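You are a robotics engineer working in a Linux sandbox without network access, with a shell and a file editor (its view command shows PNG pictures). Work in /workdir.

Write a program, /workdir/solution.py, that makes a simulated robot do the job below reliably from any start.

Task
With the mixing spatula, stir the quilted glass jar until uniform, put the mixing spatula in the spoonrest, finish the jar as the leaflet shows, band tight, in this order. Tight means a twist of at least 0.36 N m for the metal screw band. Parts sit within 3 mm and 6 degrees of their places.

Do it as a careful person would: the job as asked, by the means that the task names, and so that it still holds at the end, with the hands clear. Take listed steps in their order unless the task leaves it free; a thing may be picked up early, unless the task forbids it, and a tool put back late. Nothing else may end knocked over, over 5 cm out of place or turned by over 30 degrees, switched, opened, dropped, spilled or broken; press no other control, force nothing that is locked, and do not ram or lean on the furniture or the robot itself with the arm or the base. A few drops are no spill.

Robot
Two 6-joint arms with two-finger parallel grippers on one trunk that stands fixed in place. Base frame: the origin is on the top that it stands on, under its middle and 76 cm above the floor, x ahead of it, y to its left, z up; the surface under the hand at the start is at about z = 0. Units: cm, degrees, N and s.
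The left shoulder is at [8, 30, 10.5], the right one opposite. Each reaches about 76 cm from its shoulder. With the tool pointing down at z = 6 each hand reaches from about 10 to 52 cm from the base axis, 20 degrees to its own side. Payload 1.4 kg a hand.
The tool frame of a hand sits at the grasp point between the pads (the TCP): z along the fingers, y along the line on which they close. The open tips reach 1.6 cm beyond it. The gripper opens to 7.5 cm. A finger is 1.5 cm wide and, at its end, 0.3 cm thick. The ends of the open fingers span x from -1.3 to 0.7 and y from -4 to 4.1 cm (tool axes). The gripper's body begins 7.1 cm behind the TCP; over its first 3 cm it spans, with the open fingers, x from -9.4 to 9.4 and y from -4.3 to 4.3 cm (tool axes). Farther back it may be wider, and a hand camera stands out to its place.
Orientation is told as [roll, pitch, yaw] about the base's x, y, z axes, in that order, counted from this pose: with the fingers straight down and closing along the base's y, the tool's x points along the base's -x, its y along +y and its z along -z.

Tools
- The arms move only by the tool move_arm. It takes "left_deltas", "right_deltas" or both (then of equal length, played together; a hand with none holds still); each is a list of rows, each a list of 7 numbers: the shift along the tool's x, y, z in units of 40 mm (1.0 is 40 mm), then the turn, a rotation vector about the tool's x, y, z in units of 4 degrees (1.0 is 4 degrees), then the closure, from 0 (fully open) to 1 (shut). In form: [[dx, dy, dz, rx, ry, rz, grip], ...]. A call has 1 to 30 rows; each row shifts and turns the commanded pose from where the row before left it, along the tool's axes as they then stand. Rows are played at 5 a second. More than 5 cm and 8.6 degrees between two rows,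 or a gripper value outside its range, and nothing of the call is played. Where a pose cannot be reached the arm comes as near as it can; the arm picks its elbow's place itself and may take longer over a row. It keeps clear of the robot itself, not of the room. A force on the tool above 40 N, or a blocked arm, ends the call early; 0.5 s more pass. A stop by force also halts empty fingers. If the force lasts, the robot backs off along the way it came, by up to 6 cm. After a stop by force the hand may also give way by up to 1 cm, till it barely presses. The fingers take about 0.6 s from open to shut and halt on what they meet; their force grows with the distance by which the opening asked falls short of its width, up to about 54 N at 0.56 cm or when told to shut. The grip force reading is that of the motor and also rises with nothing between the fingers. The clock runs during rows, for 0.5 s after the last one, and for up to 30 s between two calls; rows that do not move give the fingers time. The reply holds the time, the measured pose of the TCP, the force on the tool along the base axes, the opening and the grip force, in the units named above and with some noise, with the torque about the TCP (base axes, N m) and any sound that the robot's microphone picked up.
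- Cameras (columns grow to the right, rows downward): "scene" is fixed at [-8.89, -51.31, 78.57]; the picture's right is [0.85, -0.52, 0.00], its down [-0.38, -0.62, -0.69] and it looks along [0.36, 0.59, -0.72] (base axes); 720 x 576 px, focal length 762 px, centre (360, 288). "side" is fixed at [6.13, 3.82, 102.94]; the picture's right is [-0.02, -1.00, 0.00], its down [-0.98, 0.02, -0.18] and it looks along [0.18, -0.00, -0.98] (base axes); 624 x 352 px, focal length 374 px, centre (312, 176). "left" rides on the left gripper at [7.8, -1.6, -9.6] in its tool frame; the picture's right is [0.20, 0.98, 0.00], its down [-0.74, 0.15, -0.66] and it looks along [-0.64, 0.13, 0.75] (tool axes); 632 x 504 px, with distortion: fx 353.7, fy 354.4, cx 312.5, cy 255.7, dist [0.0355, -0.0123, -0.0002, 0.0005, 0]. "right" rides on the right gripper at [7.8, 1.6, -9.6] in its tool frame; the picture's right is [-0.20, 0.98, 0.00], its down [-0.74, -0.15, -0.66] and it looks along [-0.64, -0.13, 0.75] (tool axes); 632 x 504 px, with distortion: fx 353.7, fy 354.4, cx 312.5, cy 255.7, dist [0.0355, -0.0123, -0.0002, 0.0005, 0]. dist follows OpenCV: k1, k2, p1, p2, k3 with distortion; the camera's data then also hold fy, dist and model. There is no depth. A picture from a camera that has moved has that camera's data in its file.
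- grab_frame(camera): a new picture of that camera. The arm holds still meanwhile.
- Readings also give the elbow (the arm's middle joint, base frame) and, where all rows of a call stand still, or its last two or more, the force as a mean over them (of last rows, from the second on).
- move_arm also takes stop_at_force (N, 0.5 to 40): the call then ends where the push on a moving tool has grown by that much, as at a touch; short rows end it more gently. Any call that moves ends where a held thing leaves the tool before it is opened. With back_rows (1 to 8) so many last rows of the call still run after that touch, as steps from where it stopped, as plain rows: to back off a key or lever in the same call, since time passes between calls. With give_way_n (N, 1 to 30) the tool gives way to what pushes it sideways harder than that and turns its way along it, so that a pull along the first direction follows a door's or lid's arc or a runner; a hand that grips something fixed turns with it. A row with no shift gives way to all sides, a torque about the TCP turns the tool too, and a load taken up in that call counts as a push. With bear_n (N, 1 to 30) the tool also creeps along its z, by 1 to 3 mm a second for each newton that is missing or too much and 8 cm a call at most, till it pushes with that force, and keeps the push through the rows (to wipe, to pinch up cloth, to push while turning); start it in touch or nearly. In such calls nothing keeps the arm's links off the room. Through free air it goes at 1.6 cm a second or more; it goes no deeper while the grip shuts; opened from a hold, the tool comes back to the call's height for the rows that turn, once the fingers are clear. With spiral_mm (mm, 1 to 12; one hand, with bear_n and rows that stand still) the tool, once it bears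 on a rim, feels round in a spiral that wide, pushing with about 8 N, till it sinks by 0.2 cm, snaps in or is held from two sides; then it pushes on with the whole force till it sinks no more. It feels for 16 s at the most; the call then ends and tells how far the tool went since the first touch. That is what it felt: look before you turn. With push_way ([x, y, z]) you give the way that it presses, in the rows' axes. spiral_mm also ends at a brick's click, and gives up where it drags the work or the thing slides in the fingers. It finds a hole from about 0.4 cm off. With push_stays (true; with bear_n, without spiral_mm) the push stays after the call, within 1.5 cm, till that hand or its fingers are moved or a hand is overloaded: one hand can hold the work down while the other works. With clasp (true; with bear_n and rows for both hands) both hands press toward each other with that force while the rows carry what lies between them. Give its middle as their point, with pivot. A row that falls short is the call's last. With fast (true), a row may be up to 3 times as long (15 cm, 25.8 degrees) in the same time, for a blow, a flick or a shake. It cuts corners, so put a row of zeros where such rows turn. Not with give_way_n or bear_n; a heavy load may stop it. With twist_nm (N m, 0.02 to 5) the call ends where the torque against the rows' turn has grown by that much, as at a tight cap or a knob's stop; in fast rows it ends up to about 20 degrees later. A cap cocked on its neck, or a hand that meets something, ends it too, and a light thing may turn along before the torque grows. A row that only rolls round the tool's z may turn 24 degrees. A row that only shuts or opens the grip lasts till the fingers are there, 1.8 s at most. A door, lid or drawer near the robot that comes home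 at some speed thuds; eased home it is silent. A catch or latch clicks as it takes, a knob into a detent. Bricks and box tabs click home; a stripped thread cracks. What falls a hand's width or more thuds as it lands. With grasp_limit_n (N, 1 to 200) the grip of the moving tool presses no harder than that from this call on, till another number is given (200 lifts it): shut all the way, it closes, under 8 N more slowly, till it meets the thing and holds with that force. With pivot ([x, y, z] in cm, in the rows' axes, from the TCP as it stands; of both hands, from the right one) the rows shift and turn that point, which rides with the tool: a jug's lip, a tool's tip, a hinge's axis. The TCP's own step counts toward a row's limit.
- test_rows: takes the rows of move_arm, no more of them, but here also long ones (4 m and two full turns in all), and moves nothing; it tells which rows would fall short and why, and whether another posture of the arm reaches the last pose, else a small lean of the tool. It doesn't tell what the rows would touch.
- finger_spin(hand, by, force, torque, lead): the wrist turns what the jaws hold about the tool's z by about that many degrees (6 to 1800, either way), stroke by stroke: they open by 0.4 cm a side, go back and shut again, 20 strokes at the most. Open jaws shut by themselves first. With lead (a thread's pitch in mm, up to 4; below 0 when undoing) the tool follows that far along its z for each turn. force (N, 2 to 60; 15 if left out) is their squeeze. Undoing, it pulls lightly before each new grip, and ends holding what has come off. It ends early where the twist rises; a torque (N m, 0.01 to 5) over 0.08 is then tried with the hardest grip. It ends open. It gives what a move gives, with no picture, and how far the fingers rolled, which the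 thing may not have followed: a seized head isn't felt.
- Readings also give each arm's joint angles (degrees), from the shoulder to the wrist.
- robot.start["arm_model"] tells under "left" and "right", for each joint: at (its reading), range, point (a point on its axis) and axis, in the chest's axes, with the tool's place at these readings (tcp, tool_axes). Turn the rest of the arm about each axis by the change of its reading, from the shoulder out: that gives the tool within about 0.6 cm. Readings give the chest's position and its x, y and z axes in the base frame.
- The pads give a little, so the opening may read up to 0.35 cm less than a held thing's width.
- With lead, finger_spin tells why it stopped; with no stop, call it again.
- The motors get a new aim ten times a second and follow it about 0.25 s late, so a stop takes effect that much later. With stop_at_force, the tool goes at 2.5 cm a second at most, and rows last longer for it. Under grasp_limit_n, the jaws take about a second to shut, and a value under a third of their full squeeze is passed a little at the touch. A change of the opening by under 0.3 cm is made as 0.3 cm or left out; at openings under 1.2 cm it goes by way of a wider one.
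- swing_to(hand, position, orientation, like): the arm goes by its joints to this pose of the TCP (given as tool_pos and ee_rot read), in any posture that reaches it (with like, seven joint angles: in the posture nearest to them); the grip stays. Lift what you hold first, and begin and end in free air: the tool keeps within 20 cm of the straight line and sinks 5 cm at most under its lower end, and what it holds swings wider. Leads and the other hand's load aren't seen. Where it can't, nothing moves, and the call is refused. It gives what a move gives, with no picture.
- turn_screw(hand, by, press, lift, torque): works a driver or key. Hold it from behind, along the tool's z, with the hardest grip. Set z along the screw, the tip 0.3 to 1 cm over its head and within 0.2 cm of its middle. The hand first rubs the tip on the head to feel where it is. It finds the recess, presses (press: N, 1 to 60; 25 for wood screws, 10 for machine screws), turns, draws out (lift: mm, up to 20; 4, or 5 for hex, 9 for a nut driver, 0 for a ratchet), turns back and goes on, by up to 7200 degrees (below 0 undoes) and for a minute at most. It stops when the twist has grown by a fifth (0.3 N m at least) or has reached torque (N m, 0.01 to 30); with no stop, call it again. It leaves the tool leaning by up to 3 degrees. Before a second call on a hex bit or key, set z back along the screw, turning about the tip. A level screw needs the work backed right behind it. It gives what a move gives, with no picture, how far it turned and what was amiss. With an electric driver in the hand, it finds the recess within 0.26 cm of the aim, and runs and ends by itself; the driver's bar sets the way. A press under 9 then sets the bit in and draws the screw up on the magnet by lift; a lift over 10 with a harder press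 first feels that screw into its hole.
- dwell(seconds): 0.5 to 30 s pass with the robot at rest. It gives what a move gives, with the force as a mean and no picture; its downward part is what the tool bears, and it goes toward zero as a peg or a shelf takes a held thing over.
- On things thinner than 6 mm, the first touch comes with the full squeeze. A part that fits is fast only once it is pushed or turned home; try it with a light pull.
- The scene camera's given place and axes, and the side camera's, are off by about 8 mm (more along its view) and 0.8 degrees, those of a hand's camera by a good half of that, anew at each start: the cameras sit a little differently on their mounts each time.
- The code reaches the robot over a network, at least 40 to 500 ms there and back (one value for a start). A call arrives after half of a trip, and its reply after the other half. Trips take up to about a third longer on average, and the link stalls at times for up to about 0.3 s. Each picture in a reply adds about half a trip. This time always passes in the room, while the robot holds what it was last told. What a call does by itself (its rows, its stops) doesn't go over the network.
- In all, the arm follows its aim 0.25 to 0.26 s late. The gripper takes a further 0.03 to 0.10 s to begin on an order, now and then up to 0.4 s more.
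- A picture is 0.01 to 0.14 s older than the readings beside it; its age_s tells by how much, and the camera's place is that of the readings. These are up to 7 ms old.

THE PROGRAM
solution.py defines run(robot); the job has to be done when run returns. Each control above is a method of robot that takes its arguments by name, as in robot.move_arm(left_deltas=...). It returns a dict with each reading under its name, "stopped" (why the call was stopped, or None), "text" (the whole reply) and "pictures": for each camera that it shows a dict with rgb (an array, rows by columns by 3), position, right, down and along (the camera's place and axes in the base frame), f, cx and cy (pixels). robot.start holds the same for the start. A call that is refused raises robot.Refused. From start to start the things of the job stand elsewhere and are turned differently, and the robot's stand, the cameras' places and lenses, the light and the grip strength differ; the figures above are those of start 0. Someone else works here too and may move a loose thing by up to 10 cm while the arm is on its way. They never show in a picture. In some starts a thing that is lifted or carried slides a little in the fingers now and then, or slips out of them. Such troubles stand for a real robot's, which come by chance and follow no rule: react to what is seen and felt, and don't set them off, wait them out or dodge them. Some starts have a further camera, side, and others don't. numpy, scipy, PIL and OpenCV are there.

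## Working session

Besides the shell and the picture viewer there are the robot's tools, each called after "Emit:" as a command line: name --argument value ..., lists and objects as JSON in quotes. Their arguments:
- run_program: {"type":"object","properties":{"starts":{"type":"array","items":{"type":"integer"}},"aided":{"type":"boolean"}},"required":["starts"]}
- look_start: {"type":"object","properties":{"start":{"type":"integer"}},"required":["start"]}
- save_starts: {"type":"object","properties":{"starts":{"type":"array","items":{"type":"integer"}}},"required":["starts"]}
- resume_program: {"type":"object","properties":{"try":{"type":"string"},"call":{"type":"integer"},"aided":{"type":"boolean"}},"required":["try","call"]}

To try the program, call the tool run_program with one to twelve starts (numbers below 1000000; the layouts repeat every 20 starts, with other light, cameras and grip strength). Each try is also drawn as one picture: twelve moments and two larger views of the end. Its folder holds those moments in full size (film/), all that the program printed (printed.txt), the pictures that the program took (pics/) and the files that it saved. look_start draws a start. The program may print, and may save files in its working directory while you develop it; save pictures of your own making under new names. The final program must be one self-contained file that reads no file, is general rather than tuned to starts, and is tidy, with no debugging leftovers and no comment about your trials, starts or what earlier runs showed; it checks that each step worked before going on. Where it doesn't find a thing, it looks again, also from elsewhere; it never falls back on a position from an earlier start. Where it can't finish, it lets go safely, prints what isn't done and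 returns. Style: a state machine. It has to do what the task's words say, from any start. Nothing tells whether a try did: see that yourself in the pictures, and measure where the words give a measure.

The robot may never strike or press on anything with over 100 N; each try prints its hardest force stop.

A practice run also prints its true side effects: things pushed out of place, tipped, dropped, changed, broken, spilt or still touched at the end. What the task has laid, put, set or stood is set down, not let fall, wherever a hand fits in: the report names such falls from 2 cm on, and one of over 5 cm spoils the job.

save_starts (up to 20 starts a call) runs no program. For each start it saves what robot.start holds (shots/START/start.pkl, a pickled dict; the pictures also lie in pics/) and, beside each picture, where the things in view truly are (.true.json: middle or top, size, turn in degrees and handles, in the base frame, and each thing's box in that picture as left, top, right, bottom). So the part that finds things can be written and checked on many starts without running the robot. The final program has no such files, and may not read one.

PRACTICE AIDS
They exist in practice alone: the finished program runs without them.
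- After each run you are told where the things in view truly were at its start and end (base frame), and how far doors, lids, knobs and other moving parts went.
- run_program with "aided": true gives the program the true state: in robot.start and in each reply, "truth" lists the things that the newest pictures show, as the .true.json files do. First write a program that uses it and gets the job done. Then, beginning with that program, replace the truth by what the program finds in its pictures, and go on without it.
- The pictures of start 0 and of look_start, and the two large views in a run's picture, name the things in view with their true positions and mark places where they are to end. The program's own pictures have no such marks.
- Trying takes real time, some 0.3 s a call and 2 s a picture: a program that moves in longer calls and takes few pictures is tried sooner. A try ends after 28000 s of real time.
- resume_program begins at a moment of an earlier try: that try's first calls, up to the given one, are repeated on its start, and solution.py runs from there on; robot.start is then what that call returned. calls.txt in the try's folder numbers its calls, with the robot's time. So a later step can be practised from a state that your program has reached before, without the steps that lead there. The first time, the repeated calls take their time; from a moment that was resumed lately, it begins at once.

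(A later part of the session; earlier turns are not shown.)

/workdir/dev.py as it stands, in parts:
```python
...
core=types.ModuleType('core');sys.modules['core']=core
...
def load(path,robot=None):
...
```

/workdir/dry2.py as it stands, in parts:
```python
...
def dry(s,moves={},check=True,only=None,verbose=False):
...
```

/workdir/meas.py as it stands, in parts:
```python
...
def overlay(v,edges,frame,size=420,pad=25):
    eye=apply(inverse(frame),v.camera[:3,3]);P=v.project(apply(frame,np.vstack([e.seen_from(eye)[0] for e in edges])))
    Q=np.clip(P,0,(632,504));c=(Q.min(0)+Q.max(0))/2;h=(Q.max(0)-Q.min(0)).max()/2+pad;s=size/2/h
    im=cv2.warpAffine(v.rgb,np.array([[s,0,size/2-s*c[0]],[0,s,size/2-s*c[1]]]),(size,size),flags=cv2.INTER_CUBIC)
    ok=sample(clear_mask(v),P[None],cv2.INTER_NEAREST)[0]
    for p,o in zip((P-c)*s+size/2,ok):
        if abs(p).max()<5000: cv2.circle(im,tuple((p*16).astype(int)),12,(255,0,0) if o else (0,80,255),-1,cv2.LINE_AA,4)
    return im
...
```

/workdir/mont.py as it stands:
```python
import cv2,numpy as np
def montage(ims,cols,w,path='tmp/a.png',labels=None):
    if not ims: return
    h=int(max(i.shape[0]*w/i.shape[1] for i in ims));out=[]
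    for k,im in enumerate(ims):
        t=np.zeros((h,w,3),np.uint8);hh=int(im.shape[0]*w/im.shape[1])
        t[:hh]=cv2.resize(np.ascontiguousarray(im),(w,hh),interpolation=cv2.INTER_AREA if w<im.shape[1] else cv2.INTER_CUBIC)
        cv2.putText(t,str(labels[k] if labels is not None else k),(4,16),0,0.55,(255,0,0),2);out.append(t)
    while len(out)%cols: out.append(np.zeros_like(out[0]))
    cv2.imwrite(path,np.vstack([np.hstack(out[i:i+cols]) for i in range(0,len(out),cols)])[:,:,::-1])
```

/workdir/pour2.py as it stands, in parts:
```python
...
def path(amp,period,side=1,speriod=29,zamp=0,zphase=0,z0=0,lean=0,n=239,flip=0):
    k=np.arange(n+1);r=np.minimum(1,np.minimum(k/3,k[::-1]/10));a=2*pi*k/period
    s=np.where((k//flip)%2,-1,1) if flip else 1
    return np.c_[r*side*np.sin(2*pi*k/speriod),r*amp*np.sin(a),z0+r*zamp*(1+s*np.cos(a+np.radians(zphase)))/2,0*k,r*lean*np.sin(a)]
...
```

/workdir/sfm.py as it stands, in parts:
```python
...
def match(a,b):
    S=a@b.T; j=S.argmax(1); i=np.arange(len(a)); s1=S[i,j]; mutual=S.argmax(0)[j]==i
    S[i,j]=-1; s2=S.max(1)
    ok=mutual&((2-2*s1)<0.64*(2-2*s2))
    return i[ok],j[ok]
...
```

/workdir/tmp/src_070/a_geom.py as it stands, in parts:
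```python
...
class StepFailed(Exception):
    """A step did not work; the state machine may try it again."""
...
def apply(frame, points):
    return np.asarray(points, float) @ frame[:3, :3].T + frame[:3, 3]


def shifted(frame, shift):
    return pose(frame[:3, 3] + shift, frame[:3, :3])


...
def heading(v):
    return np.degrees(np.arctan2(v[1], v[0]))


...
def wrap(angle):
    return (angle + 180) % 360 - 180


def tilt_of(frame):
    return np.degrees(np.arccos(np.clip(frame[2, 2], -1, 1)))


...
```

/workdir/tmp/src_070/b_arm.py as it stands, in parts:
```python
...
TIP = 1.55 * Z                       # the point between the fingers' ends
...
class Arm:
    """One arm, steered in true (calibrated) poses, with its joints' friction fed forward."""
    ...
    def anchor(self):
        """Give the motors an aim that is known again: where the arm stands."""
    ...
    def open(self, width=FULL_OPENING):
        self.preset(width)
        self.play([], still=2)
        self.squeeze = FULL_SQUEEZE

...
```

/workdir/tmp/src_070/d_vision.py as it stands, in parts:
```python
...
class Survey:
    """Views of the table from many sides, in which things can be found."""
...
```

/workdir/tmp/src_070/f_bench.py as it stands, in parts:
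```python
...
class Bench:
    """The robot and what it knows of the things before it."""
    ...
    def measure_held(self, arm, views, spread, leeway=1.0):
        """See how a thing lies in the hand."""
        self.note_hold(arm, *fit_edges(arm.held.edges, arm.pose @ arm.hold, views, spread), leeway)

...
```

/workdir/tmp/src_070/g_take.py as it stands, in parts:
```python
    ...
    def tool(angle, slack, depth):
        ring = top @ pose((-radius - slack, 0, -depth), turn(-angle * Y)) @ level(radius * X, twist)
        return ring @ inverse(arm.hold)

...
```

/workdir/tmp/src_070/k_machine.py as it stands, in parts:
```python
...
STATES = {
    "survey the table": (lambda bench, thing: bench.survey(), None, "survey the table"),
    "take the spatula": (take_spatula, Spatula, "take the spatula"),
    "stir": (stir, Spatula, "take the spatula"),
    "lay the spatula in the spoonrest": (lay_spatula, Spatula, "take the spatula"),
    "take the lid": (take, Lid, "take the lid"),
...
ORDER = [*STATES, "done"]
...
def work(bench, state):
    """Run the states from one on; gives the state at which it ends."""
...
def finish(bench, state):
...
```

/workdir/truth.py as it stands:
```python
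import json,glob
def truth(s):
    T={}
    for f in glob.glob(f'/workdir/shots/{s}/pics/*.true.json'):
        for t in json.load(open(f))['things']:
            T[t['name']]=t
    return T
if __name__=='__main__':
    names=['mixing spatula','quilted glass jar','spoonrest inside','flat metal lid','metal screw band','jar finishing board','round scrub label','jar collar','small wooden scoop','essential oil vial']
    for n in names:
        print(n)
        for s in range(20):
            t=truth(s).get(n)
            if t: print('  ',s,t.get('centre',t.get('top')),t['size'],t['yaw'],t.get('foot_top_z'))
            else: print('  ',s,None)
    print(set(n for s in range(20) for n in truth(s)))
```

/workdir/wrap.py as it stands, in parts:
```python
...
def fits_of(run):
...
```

View /workdir/tmp/a.png

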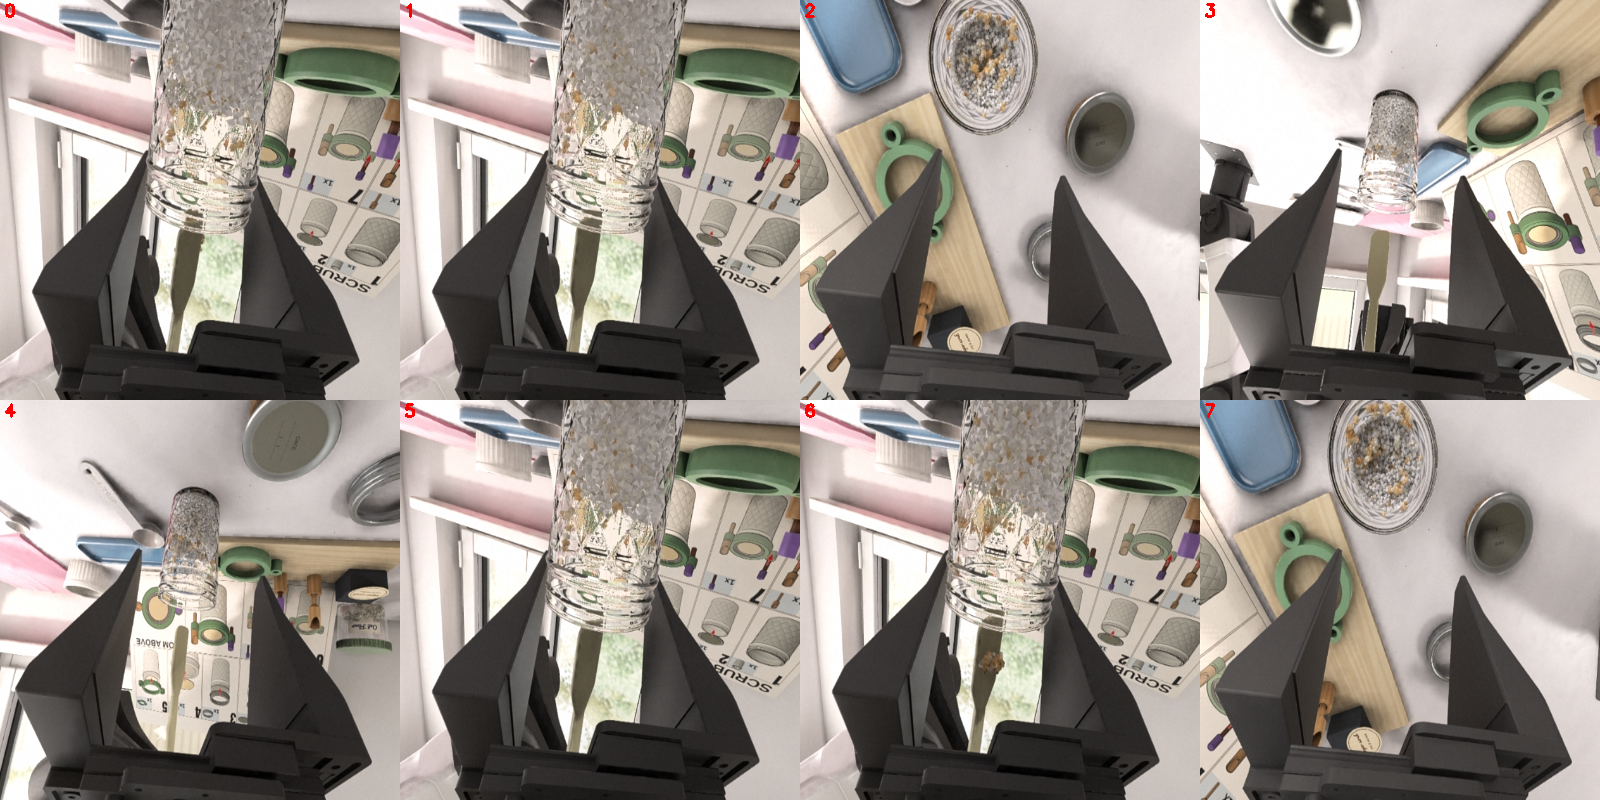

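```bash
cd /workdir && cat > tmp/lid9.py <<'E'
import sys;sys.path.insert(0,'/workdir')
from wrap import *
f,V=fits_of('069_start9');ims=[]
for k in (41,42,43,44):
    x=f[k];v=V[x['views'][0]];ims.append(overlay(v,x['edges'],x['F'],400,60))
    print(k,x['F'][:3,3],'tool',apply(v.tool,TIP),'lean %.1f'%(180-tilt_of(v.tool)),'yaw %.0f'%heading(-v.tool[:3,0]),v.joints.round())
P='runs/070_start89/pics/'
ims+=[cv2.resize(cv2.imread(P+n+'.png')[:400,116:516,::-1],(400,400)) for n in('239_left','242_left','252_left','254_left')]
montage(ims,4,400)
for r in sorted(glob.glob('runs/069_start*'))+sorted(glob.glob('runs/062_start*'))+sorted(glob.glob('runs/060_start*')):
    try: d=pickle.load(open(r+'/fits.pkl','rb'))
    except Exception: continue
    L=[x for x in d['fits'] if x['name']=='lid' and x['by']!='find']
    if len(L)>1:
        v=d['views'][L[1]['views'][0]];F=L[1]['F'];b=heading(F[:3,3]-(8,30,0))
        print(r[5:],F[:3,3],'q%.2f'%L[1]['q'],'lean %.1f'%(180-tilt_of(v.tool)),'yaw-bearing %.0f'%wrap(heading(-v.tool[:3,0])-b),'dist %.0f'%np.hypot(*(F[:2,3]-(8,30))),v.joints.round())
E
python tmp/lid9.py
```

```text
41 [21.29 13.99  2.3 ] tool [21.05 13.94  8.81] lean 0.3 yaw -90 [ 52.  -4. 113.  70.  88. -32.]
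42 [21.37 13.92  2.11] tool [21.15 13.85  3.76] lean 0.4 yaw -90 [ 52.  -2. 123.  58.  88. -33.]
43 [22.53 14.06  2.28] tool [21.42 13.93  8.62] lean 0.3 yaw -100 [ 53.  -5. 115.  70.  89. -41.]
44 [22.62 13.92  2.05] tool [22.59 14.16  3.8 ] lean 0.3 yaw -100 [ 51.  -1. 122.  58.  89. -44.]
069_start14 [19.56 19.65  2.03] q0.92 lean 0.4 yaw-bearing 52 dist 16 [ 29. -12. 132.  58.  89.  37.]
069_start16 [23.95 14.94  1.65] q0.83 lean 0.3 yaw-bearing 43 dist 22 [ 35.   3. 120.  59.  91.  33.]
069_start26 [23.3  16.34  2.19] q0.67 lean 0.5 yaw-bearing -69 dist 21 [ 51.  -4. 126.  56.  90. -61.]
069_start5 [22.97 15.88  2.18] q0.80 lean 0.1 yaw-bearing 44 dist 21 [ 35.   0. 121.  54.  91.  32.]
069_start57 [21.98 14.78  1.91] q0.78 lean 0.4 yaw-bearing 48 dist 21 [ 37.  -2. 123.  58.  91.  41.]
069_start75 [24.76 15.23  1.86] q0.69 lean 0.0 yaw-bearing 41 dist 22 [ 34.   4. 118.  57.  92.  34.]
069_start81 [19.98 16.29  2.2 ] q0.86 lean 0.4 yaw-bearing 49 dist 18 [ 38.  -7. 127.  56.  91.  37.]
069_start9 [21.37 13.92  2.11] q0.63 lean 0.4 yaw-bearing -40 dist 21 [ 52.  -2. 123.  58.  88. -33.]
062_start33 [25.94 13.51  1.74] q0.67 lean 0.2 yaw-bearing -98 dist 24 [ 47.  -1. 123.  60.  90. -91.]
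062_start40 [20.72 13.87  1.79] q0.64 lean 0.3 yaw-bearing -39 dist 21 [ 54.  -2. 124.  57.  87. -36.]
062_start57 [21.9  14.86  1.81] q0.80 lean 0.2 yaw-bearing 47 dist 21 [ 37.  -2. 123.  58.  91.  40.]
062_start61 [19.99 16.26  2.11] q0.80 lean 0.4 yaw-bearing 49 dist 18 [ 37.  -7. 127.  56.  91.  37.]
062_start63 [22.5  13.91  1.88] q0.80 lean 0.1 yaw-bearing 48 dist 22 [ 36.   1. 121.  58.  91.  39.]
062_start65 [22.94 15.79  2.15] q0.75 lean 0.4 yaw-bearing 44 dist 21 [ 36.   0. 121.  55.  91.  33.]
062_start66 [23.36 16.38  1.85] q0.78 lean 0.6 yaw-bearing 42 dist 21 [ 34.  -0. 122.  56.  89.  33.]
062_start68 [25.62 14.86  1.82] q0.89 lean 0.3 yaw-bearing 51 dist 23 [ 30.   5. 117.  58.  89.  41.]
060_start15 [24.76 15.22  1.9 ] q0.84 lean 0.2 yaw-bearing 51 dist 22 [ 33.   3. 119.  57.  92.  42.]
060_start27 [24.76 15.89  2.28] q0.67 lean 0.3 yaw-bearing -70 dist 22 [ 48.  -2. 124.  56.  89. -61.]
060_start33 [25.96 13.5   1.77] q0.64 lean 0.3 yaw-bearing -98 dist 24 [ 48.  -1. 124.  60.  91. -91.]
060_start34 [19.47 19.61  2.1 ] q0.92 lean 0.6 yaw-bearing 62 dist 15 [ 28. -14. 134.  59.  89.  46.]
060_start40 [20.74 13.84  1.85] q0.64 lean 0.3 yaw-bearing -38 dist 21 [ 54.  -2. 124.  57.  87. -36.]
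060_start41 [20.   16.23  2.29] q0.90 lean 0.2 yaw-bearing 49 dist 18 [ 38.  -7. 128.  56.  91.  36.]
060_start42 [20.37 13.37  2.05] q0.68 lean 0.3 yaw-bearing -47 dist 21 [ 58.  -1. 123.  58.  93. -43.]
060_start43 [22.5  13.89  1.98] q0.86 lean 0.2 yaw-bearing 48 dist 22 [ 36.   1. 121.  59.  91.  40.]
060_start45 [23.04 15.85  2.13] q0.88 lean 0.6 yaw-bearing 43 dist 21 [ 35.   0. 121.  55.  91.  32.]
060_start50 [24.75 15.3   2.04] q0.85 lean 0.3 yaw-bearing 41 dist 22 [ 32.   4. 118.  58.  93.  34.]
060_start52 [19.78 15.29  2.02] q0.73 lean 0.4 yaw-bearing -49 dist 19 [ 59.  -6. 127.  53.  89. -45.]
060_start57 [21.98 14.79  1.91] q0.80 lean 0.4 yaw-bearing 48 dist 21 [ 37.  -1. 123.  58.  91.  40.]
```

View /workdir/tmp/a.png

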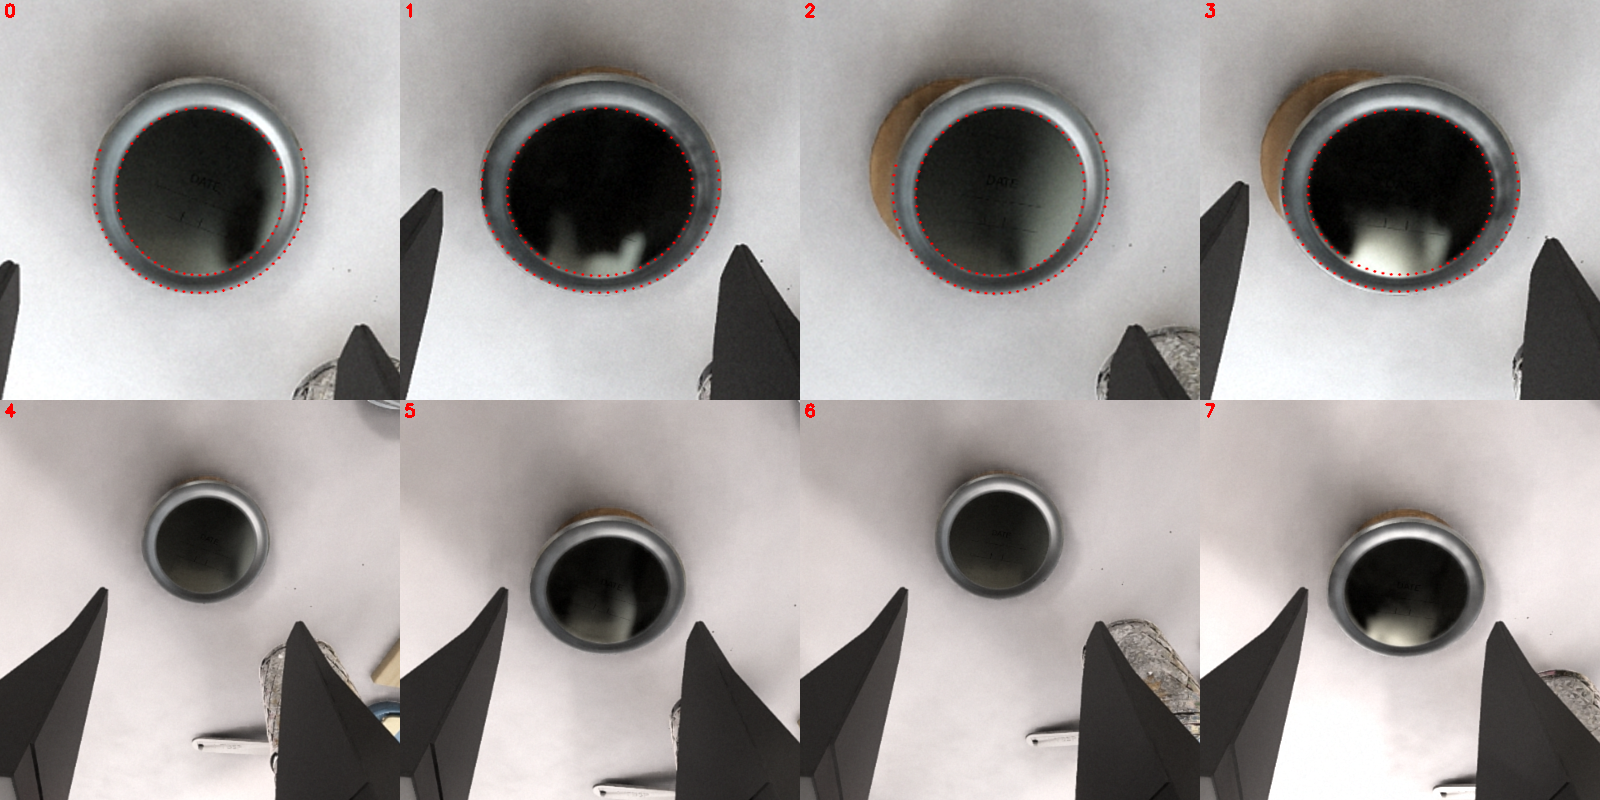

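```bash
cd /workdir; grep -h twist_band runs/069_start{5,9,14}/log.txt | cut -c1-90; grep -n "def stir" -A32 tmp/src_063/h_stir.py; head -8 tmp/src_063/h_stir.py
```

```text
   twist_band 343 0.09 [-0.35  0.03  0.  ] jar -93.0 band 39.0
   twist_band 353 0.09 [0.02 0.25 0.  ] jar -93.0 band -28.0
   twist_band 363 0.09 [-0.14  0.08  0.  ] jar -92.0 band -90.0
   twist_band 373 0.09 [-0.1   0.04  0.  ] jar -92.0 band -154.0
   twist_band 383 0.09 [-0.12  0.08  0.  ] jar -92.0 band 143.0
   twist_band 394 0.56 [0.38 0.2  0.  ] jar -93.0 band 105.0
   twist_band 276 0.10 [0.25 0.08 0.  ] jar -90.0 band -111.0
   twist_band 286 0.10 [-0.06 -0.05  0.  ] jar -90.0 band -172.0
   twist_band 296 0.10 [-0.1   0.01  0.  ] jar -89.0 band 126.0
   twist_band 306 0.10 [-0.03  0.06  0.  ] jar -89.0 band 63.0
   twist_band 316 0.10 [-0.09 -0.    0.  ] jar -89.0 band 3.0
   twist_band 328 0.58 [0.36 0.06 0.  ] jar -90.0 band -48.0
   twist_band 315 0.11 [-0.1   0.12  0.  ] jar -90.0 band -44.0
   twist_band 325 0.11 [-0.03  0.13  0.  ] jar -90.0 band -109.0
   twist_band 335 0.11 [-0.11  0.02  0.  ] jar -90.0 band -171.0
   twist_band 345 0.11 [-0.06  0.02  0.  ] jar -89.0 band 126.0
   twist_band 355 0.11 [-0.03  0.03  0.  ] jar -90.0 band 63.0
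   twist_band 368 0.90 [0.48 0.15 0.  ] jar -90.0 band 20.0
107:def stir(bench, thing):
108-    """Hold the jar and stir in rounds, both ways, looking at it and at the blade after each."""
109-    left, right = bench.arms
110-    yaw = side_yaw(bench)
111-    right.travel(bench.overhand(upright_spatula(bench, 12)))
112-    bench.measure_held(right, side_views(bench), (0.4, 0.3, 0.5, 0, 4, 2))
113-    hold_neck(bench)
114-    right.move(upright_spatula(bench, 11), speed=5, still=1)
115-    while True:
116-        view = left.look()
117-        bench.blends[bench.rounds:] = [tint(view, yaw)]
118-        if blended(bench.blends):
119-            break
120-        bench.measure_held(right, [view], (0.25, 0.05, 0.1, 0, 4, 0))
121-        right.move(upright_spatula(bench, 11), upright_spatula(bench, 1.35), speed=6)
122-        for turns in SWIRLS:
123-            swirl(right, turns)
124-        bench.rounds += 1
125-        right.move(upright_spatula(bench, 11), speed=6, still=1)
126-    left.press(0, left.push_point)
127-    left.open()
128-    left.shift(-5 * direction(yaw))
129-
130-
131-def lay_spatula(bench, thing):
132-    """Lay the spatula along the middle of the spoonrest."""
133-    arm = bench.right
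134-    bench.park(bench.left)
135-    bench.place(Spoonrest)
136-    floor = pose(1.45 * Z)
137-    grasp = bench.best_grasp(arm, Spoonrest, [floor @ inverse(arm.hold)])
138-    arm.travel(arm.posture(over(arm, bench.places[Spoonrest] @ grasp, 6)))
139-    view = arm.look()
# ---------------------------------------------------------------- stirring

SWIRLS = (4, -4, 4, -4)              # the turns of one round
ROUNDS = (3, 5)                      # at least and at most
SWEEP = (1.9, 2.7)                   # how far the blade swings edgewise and flat on


def handy(bench, tool, spare):
```

```bash
cd /workdir && cat > tmp/ends.py <<'E'
import sys;sys.path.insert(0,'/workdir')
from dev import *
run=sys.argv[1];ims=[];tops=[]
for d in sorted(glob.glob(f'runs/{run}_start*'),key=lambda d:int(d.split('start')[1])):
    L=sorted(glob.glob(d+'/pics/*_left.png'),key=lambda f:int(os.path.basename(f).split('_')[0]))
    im=cv2.imread(L[-1])[:,:,::-1];ims.append(cv2.putText(cv2.resize(im[0:420,106:526],(270,270)).copy(),d.split('start')[1],(200,20),0,.7,(255,0,0),2))
montage(ims,6,270)
E
python tmp/ends.py 070
```

```text
(no output)
```

View /workdir/tmp/a.png

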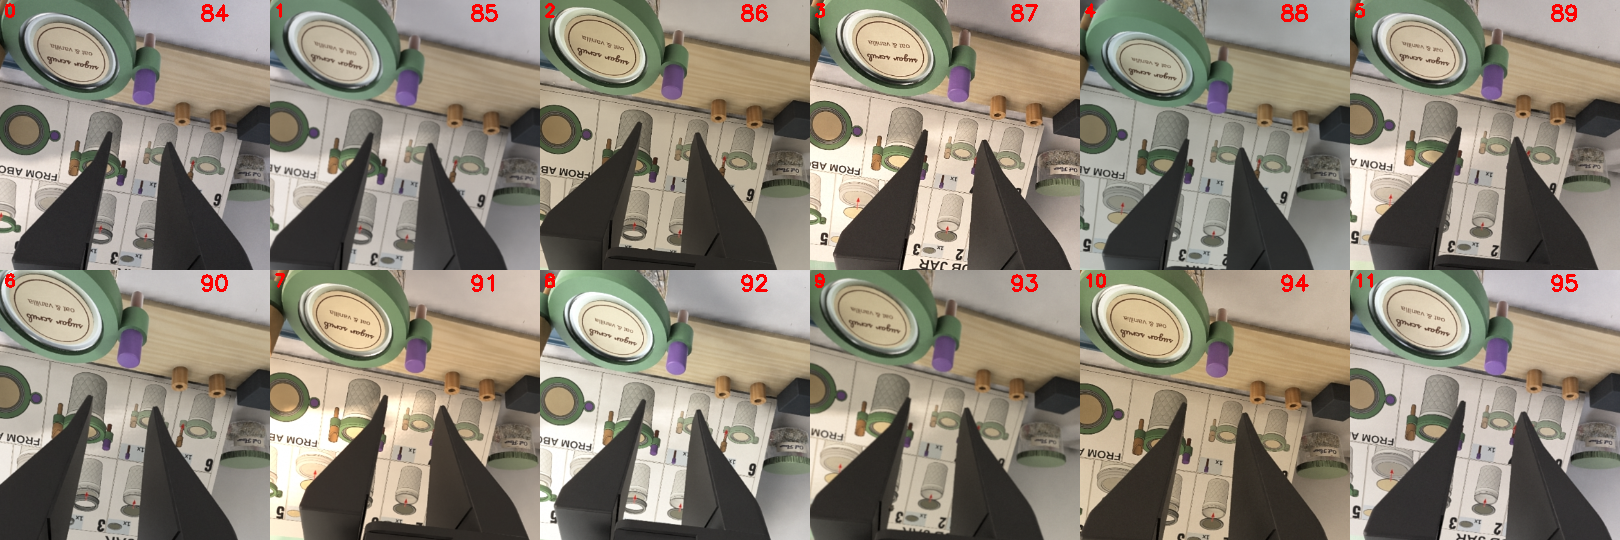

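```bash
cd /workdir && cat > tmp/tw.py <<'E'
import glob,re,numpy as np
for f in sorted(glob.glob('runs/06[029]_*/log.txt')+glob.glob('runs/059_*/log.txt')):
    L=open(f).read().split('\n');b0=None;j=-90;T=[];st=''
    for l in L:
        m=re.match(r'== (.*) call',l)
        if m: st=m[1]
        m=re.match(r'\s+~ \d+ band .* y(-?\d+)',l)
        if m and not T and st=='start the band': b0=float(m[1])
        m=re.match(r'\s+~ \d+ jar .* y(-?\d+)',l)
        if m and not T and st!='tighten the band': j=float(m[1])
        m=re.match(r'\s+twist_band (\d+) ([\d.]+) .* jar (\S+) band (\S+)',l)
        if m: T.append((int(m[1]),float(m[2]),float(m[4])-float(m[3])))
    if T and b0 is not None:
        a=np.r_[b0-j,[t[2] for t in T]];d=(-np.diff(a))%360
        print(f.split('/')[1][:3],f.split('start')[1][:-8],'tot %.0f'%d.sum(),'last %.0f'%d[-1],'calls',T[-1][0]-T[-2][0],'tw',T[-2][1],T[-1][1],end=' | ')
E
python tmp/tw.py | fold -w 4000; grep -n "def swirl" -A14 tmp/src_063/h_stir.py
```

```text
059 28 tot 358 last 46 calls 13 tw 0.11 0.58 | 059 29 tot 357 last 47 calls 11 tw 0.11 0.59 | 059 30 tot 315 last 62 calls 10 tw 0.1 0.1 | 059 31 tot 359 last 46 calls 11 tw 0.11 0.7 | 059 32 tot 357 last 39 calls 11 tw 0.1 0.56 | 059 33 tot 359 last 48 calls 12 tw 0.12 0.94 | 059 34 tot 355 last 41 calls 12 tw 0.12 0.56 | 059 35 tot 358 last 42 calls 12 tw 0.11 0.55 | 059 36 tot 361 last 44 calls 13 tw 0.1 0.82 | 059 37 tot 354 last 42 calls 10 tw 0.12 0.55 | 059 38 tot 359 last 51 calls 12 tw 0.12 0.56 | 060 15 tot 359 last 48 calls 11 tw 0.11 0.59 | 060 27 tot 360 last 50 calls 13 tw 0.1 1.01 | 060 33 tot 360 last 50 calls 12 tw 0.1 0.58 | 060 34 tot 360 last 45 calls 13 tw 0.1 0.56 | 060 40 tot 357 last 51 calls 10 tw 0.1 0.61 | 060 41 tot 358 last 48 calls 11 tw 0.09 0.57 |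 060 42 tot 355 last 42 calls 12 tw 0.1 0.68 | 060 43 tot 360 last 53 calls 13 tw 0.11 0.91 | 060 45 tot 356 last 38 calls 11 tw 0.1 0.55 | 060 50 tot 355 last 42 calls 10 tw 0.11 0.55 | 060 52 tot 354 last 42 calls 10 tw 0.09 0.57 | 060 57 tot 360 last 48 calls 12 tw 0.1 0.95 | 062 33 tot 356 last 47 calls 11 tw 0.14 0.59 | 062 40 tot 359 last 47 calls 12 tw 0.1 0.98 | 062 57 tot 360 last 46 calls 11 tw 0.11 0.62 | 062 61 tot 359 last 43 calls 13 tw 0.1 0.79 | 062 63 tot 356 last 45 calls 11 tw 0.1 0.55 | 062 65 tot 360 last 41 calls 12 tw 0.09 0.69 | 062 66 tot 359 last 47 calls 11 tw 0.09 0.55 | 062 68 tot 354 last 38 calls 9 tw 0.1 0.66 | 069 14 tot 360 last 43 calls 13 tw 0.11 0.9 | 069 16 tot 360 last 43 calls 13 tw 0.1 0.98 | 069 26 tot 360 last 46 calls 13 tw 0.11 0.56 | 069 5 tot 355 last 37 calls 11 tw 0.09 0.56 | 069 57 tot 361 last 46 calls 11 tw 0.12 0.57 | 069 75 tot 359 last 43 calls 13 tw 0.1 0.86 | 069 81 tot 358 last 41 calls 12 tw 0.11 0.56 | 069 9 tot 359 last 50 calls 12 tw 0.1 0.58 | 91:def swirl(arm, turns):
92-    """Run the blade out to the jar's wall, round it and back; the wrist stays as it is."""
93-    angles = np.linspace(0, 2 * np.pi * abs(turns), 7 * abs(turns) + 1)
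94-    ramp = np.minimum(1, np.minimum(angles, angles[::-1]) / 3)
95-    path = ramp[:, None] * SWEEP * np.c_[np.cos(angles), np.sign(turns) * np.sin(angles)]
96-    path = path @ (arm.target @ arm.hold)[:3, 1:3].T
97-    levers = np.radians(arm.levers(arm.goal, apply(arm.hold, Spatula.tip)))[:3]
98-    arm.play(arm.goal + np.c_[path @ np.linalg.inv(levers), 0 * path])
99-
100-
101-def blended(tints):
102-    """Whether the stirring is done: another round has changed nothing."""
103-    rounds = len(tints) - 1
104-    return rounds >= ROUNDS[1] or (rounds >= ROUNDS[0] and tints[-2] - tints[-1] < 0.02)
105-
```

```bash
cd /workdir && python - <<'E'
import sys;sys.path.insert(0,'/workdir')
from dev import *
for r in sorted(glob.glob('runs/069_start*')):
    out=[]
    for f in sorted(glob.glob(r+'/c*.pkl'),key=lambda f:int(os.path.basename(f)[1:-4])):
        d=pickle.load(open(f,'rb'))
        if d['state'] in('take the label','take the collar','stand the vial in its ear'):
            T=d['truth'];out.append(wrap(T['metal screw band']['yaw']-T['quilted glass jar']['yaw']))
    if out: print(r,out)
E
grep -h "^#" runs/069_start*/log.txt runs/062_start*/log.txt | sed 's/^# [0-9]* //' | cut -c1-110 | sort | uniq -c | sort -rn | head
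```

```text
runs/069_start14 [110.0, 110.0, 110.0]
runs/069_start16 [104.0, 104.0, 104.0]
runs/069_start26 [85.0, 84.0, 84.0]
runs/069_start5 [-162.0, -162.0, -162.0]
runs/069_start57 [110.0]
runs/069_start75 [111.0, 111.0, 111.0]
runs/069_start81 [-155.0, -155.0, -155.0]
runs/069_start9 [42.0]
```

```bash
cd /workdir; nproc; sed -n '/class Fake/,/os.makedirs/p' dry.py; grep -n "places\[" src/*.py | grep -v "places\[[A-Za-z.]*\] *[,=]" | cut -c1-150
```

```text
2
class Fake:
    class Refused(Exception): pass
    def __init__(s): s.start=pickle.load(open('/workdir/shots/8/start.pkl','rb'));s.t=0;s.adopt(Rig(s))
    def adopt(s,rig):
        s.c={a.side:a.chain for a in(rig.left,rig.right)};s.q={a.side:a.goal.copy() for a in(rig.left,rig.right)};s.w={a.side:a.opening for a in(rig.left,rig.right)}
        s.aim={a.side:a.chain.forward(a.goal) if a.aim is None else a.aim for a in(rig.left,rig.right)}
    def rep(s):
        r=dict(stopped=None,t=s.t,text='')
        for k in s.c:
            T=s.c[k].forward(s.q[k]);r.update({k+'_tool_pos':T[:3,3],k+'_ee_rot':Rotation.from_matrix(T[:3,:3]@DOWN).as_euler('xyz',degrees=True),k+'_joint angles':np.insert(s.q[k],2,0),k+'_wrist_force':[0,0,0],k+'_wrist_torque':[0,0,0],k+'_grip_width':s.w[k],k+'_grip_force':0})
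        return r
    def move_arm(s,**kw):
        for k in s.c:
            for row in kw.get(k+'_deltas',[]):
                row=np.array(row)
                if np.linalg.norm(row[:3])*4>5 or np.linalg.norm(row[3:6])*4>8.6: raise s.Refused('row too long %s'%row)
                s.aim[k]=s.aim[k]@pose(row[:3]*4,turn(row[3:6]*4));q=s.c[k].solve(s.aim[k],s.q[k]);s.q[k]=np.clip(s.q[k],q-FRICTION,q+FRICTION);s.w[k]=7.5*(1-row[6]);s.t+=.2
        s.t+=.9;return s.rep()
    def swing_to(s,hand,position,orientation,like):
        s.aim[hand]=pose(position,Rotation.from_euler('xyz',orientation,degrees=True).as_matrix()@DOWN);return s.rep()
    def dwell(s,seconds): return s.rep()
    def test_rows(s,**k): return dict(text="ok")
    def grab_frame(s,camera): return dict(stopped=None,pictures={camera:{**s.start['pictures'][camera],'rgb':np.full_like(s.start['pictures'][camera]['rgb'],128)}})
os.makedirs('/tmp/dry',exist_ok=True);os.chdir('/tmp/dry');open('log.txt','w')
src/d_vision.py:115:            nearest, weight = places[rows, votes.argmax(1)], votes.max(1)
src/f_bench.py:81:        return self.places[thing]
src/f_bench.py:135:        frames = [self.places[thing] @ level(0, angle) for angle in thing.turns]
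src/f_bench.py:144:        seed = np.array([self.right.bearing_of(self.places[Jar]) - 26, 26, 72, 79, 25, 93])
src/g_take.py:18:    arm.travel(arm.posture(over(arm, bench.places[thing] @ entry, 7)))
src/g_take.py:32:    del bench.places[thing]
src/h_stir.py:109:    arm, jar = bench.right, bench.places[Jar]
src/h_stir.py:127:    neck = bench.places[Jar][:3, 3] + 9.3 * Z
src/h_stir.py:202:    arm.travel(arm.posture(over(arm, bench.places[Spoonrest] @ grasp, 6)))
src/i_close.py:53:        bench.axis = bench.places[Jar][:3, 3]
src/i_close.py:54:    return bench.places[Jar][:3, 3] - bench.axis
src/i_close.py:81:    rim = level(bench.places[Jar][:3, 3] + Lid.seat * Z, yaw + side)
src/i_close.py:91:        place = bench.places[Jar][:3, 3] + (5.4 + up) * Z - (1.3 + back) * direction(yaw)
src/i_close.py:138:    band = bench.places[Jar][:3, 3] + (Band.seat + 1.1) * Z
src/j_dress.py:28:    tool = tips_at(bench.places[Collar][:3, 3] + (0, 1.4, 2.2), hand_turn(100, 38))
src/j_dress.py:82:        return level(bench.places[Jar][:3, 3] + Label.seat * Z), apply(arm.hold, FOLD)
src/j_dress.py:91:    top = level(bench.places[Jar][:3, 3] + Label.seat * Z)
```

```bash
cd /workdir && cat > tmp/inject.py <<'E'
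"""fail every check once, in a forked oracle run; report what does not recover"""
import sys,os,io,contextlib;sys.path.insert(0,'/workdir')
import dry2
from dry2 import *
dry2.BEND=20
part,parts=int(sys.argv[1]),int(sys.argv[2])
S=dict(child=None,state=None,seen=set(),n=0,msgs=[]);last={}
class P(dict):
    def __setitem__(s,k,v): last[k]=v;dict.__setitem__(s,k,v)
init=Bench.__init__
def init2(b,r): init(b,r);b.places=P(b.places);S['b']=b
Bench.__init__=init2
def find(s,th,seated=False):
    if seated: return shifted(last[Jar],th.seat*Z)
    return last[th]
Survey.find=find
def point(key):
    if S['child'] or key in S['seen']: return False
    S['seen'].add(key);S['n']+=1
    if S['n']%parts!=part: return False
    sys.stdout.flush();pid=os.fork()
    if pid: os.waitpid(pid,0);return False
    S['child']=key;S['goal']=ORDER.index(S['state'])+1;return True
def site():
    fr=sys._getframe(2);out=[]
    while fr:
        if '/src/' in fr.f_code.co_filename and 'k_mach' not in fr.f_code.co_filename: out.append('%s:%d'%(fr.f_code.co_name,fr.f_lineno))
        fr=fr.f_back
    return out
def req(c,msg):
    st=site()
    if st[0].startswith('posture'): go=False
    elif st[0].startswith('send'):
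        go=point((S['state'],st[0][:4],st[-1]))
        if go: sys._getframe(1).f_locals['self'].anchor()
    elif st[0].startswith('place:'): go=False
    else: go=point((S['state'],*st))
    if go and st[0].startswith('note_hold'): sys._getframe(1).f_locals['arm'].askew=True
    if go or not c: S['msgs'].append(msg[:50]);raise StepFailed(msg)
core.require=req
send=Arm.send
def send2(a,rows):
    if a.held and a.held is not Label and point((S['state'],'slip',site()[-1])):
        last[a.held]=S['b'].origins[a.held];a.rig.robot.lock.pop(a.side,None);S['msgs'].append('slip')
    send(a,rows)
Arm.send=send2
def end(txt):
    if txt: print(S['child'],txt,S['msgs'][1:4],flush=True)
    os._exit(0)
def work2(b,state):
    for k,v in list(STATES.items()):
        def h(b,th,k=k,g=v[0]):
            if S['child'] and ORDER.index(k)>S['goal']: end('' if len(S['msgs'])<2 else 'ok after more')
            S['state']=k
            try: g(b,th)
            except KeyboardInterrupt: raise StepFailed('')
        STATES[k]=(h,)+v[1:]
    try:
        with contextlib.redirect_stdout(io.StringIO()) if 0 else contextlib.nullcontext():
            r=core.work(b,state)
        if S['child']:
            if r!='done': core.finish(b,r)
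            end('' if r=='done' else 'GAVE UP at '+r)
    except Exception as e:
        if not S['child']: raise
        end('CRASH '+repr(e)[:60]+' '+' '.join('%s:%d'%(f.name,f.lineno) for f in traceback.extract_tb(e.__traceback__)[-3:]))
    print('points',S['n'])
dry2.work=work2;dry2.print=core.print=lambda *a,**k:None
core.PLUNGES=2
dry2.dry(1,check=False)
E
(timeout 570 python tmp/inject.py 0 2 > tmp/inj0.txt 2>&1 & timeout 570 python tmp/inject.py 1 2 > tmp/inj1.txt 2>&1 & wait); cat tmp/inj0.txt tmp/inj1.txt | cut -c1-250 | head -60
```

```text
/workdir/tmp/inject.py:21: DeprecationWarning: This process (pid=8776) is multi-threaded, use of fork() may lead to deadlocks in the child.
  sys.stdout.flush();pid=os.fork()
('stir', 'measure:91', 'measure_jar:98', 'side_views:103', 'stir_round:154', 'stir:191') CRASH KeyError(<class 'core.Jar'>) stir:191 stir_round:152 upright_spatula:109 []
/workdir/tmp/inject.py:21: DeprecationWarning: This process (pid=8775) is multi-threaded, use of fork() may lead to deadlocks in the child.
  sys.stdout.flush();pid=os.fork()
('stand the scoop in its ear', 'send', 'stand_in_ear:194') ok after more ['the scoop does not lie in the hand as it should']
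('stand the scoop in its ear', 'send', 'stand_in_ear:196') ok after more ['the scoop does not lie in the hand as it should']
points 174
Traceback (most recent call last):
  File "/workdir/tmp/inject.py", line 70, in <module>
    dry2.dry(1,check=False)
    ~~~~~~~~^^^^^^^^^^^^^^^
  File "/workdir/dry2.py", line 65, in dry
    try: work(b,ORDER[0]);cur[0]='end';b.park(*b.arms)
                                       ~~~~~~^^^^^^^^^
  File "/workdir/src/f_bench.py", line 42, in park
    arm.travel(PARKED, still=0)
    ~~~~~~~~~~^^^^^^^^^^^^^^^^^
  File "/workdir/src/b_arm.py", line 298, in travel
    self.swing(*way, posture, still=still)
    ~~~~~~~~~~^^^^^^^^^^^^^^^^^^^^^^^^^^^^
  File "/workdir/src/b_arm.py", line 272, in swing
    self.play(path, still)
    ~~~~~~~~~^^^^^^^^^^^^^
  File "/workdir/src/b_arm.py", line 236, in play
    self.send(rows)
    ~~~~~~~~~^^^^^^
  File "/workdir/tmp/inject.py", line 45, in send2
    send(a,rows)
    ~~~~^^^^^^^^
  File "/workdir/src/b_arm.py", line 261, in send
    require(not stopped, f"the {self.side} arm stopped: {reply['stopped'] or 'out of reach'}")
    ~~~~~~~^^^^^^^^^^^^^^^^^^^^^^^^^^^^^^^^^^^^^^^^^^^^^^^^^^^^^^^^^^^^^^^^^^^^^^^^^^^^^^^^^^^
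  File "/workdir/tmp/inject.py", line 39, in req
    if go or not c: S['msgs'].append(msg[:50]);raise StepFailed(msg)
                                               ^^^^^^^^^^^^^^^^^^^^^
core.StepFailed: the left arm stopped: out of reach
```

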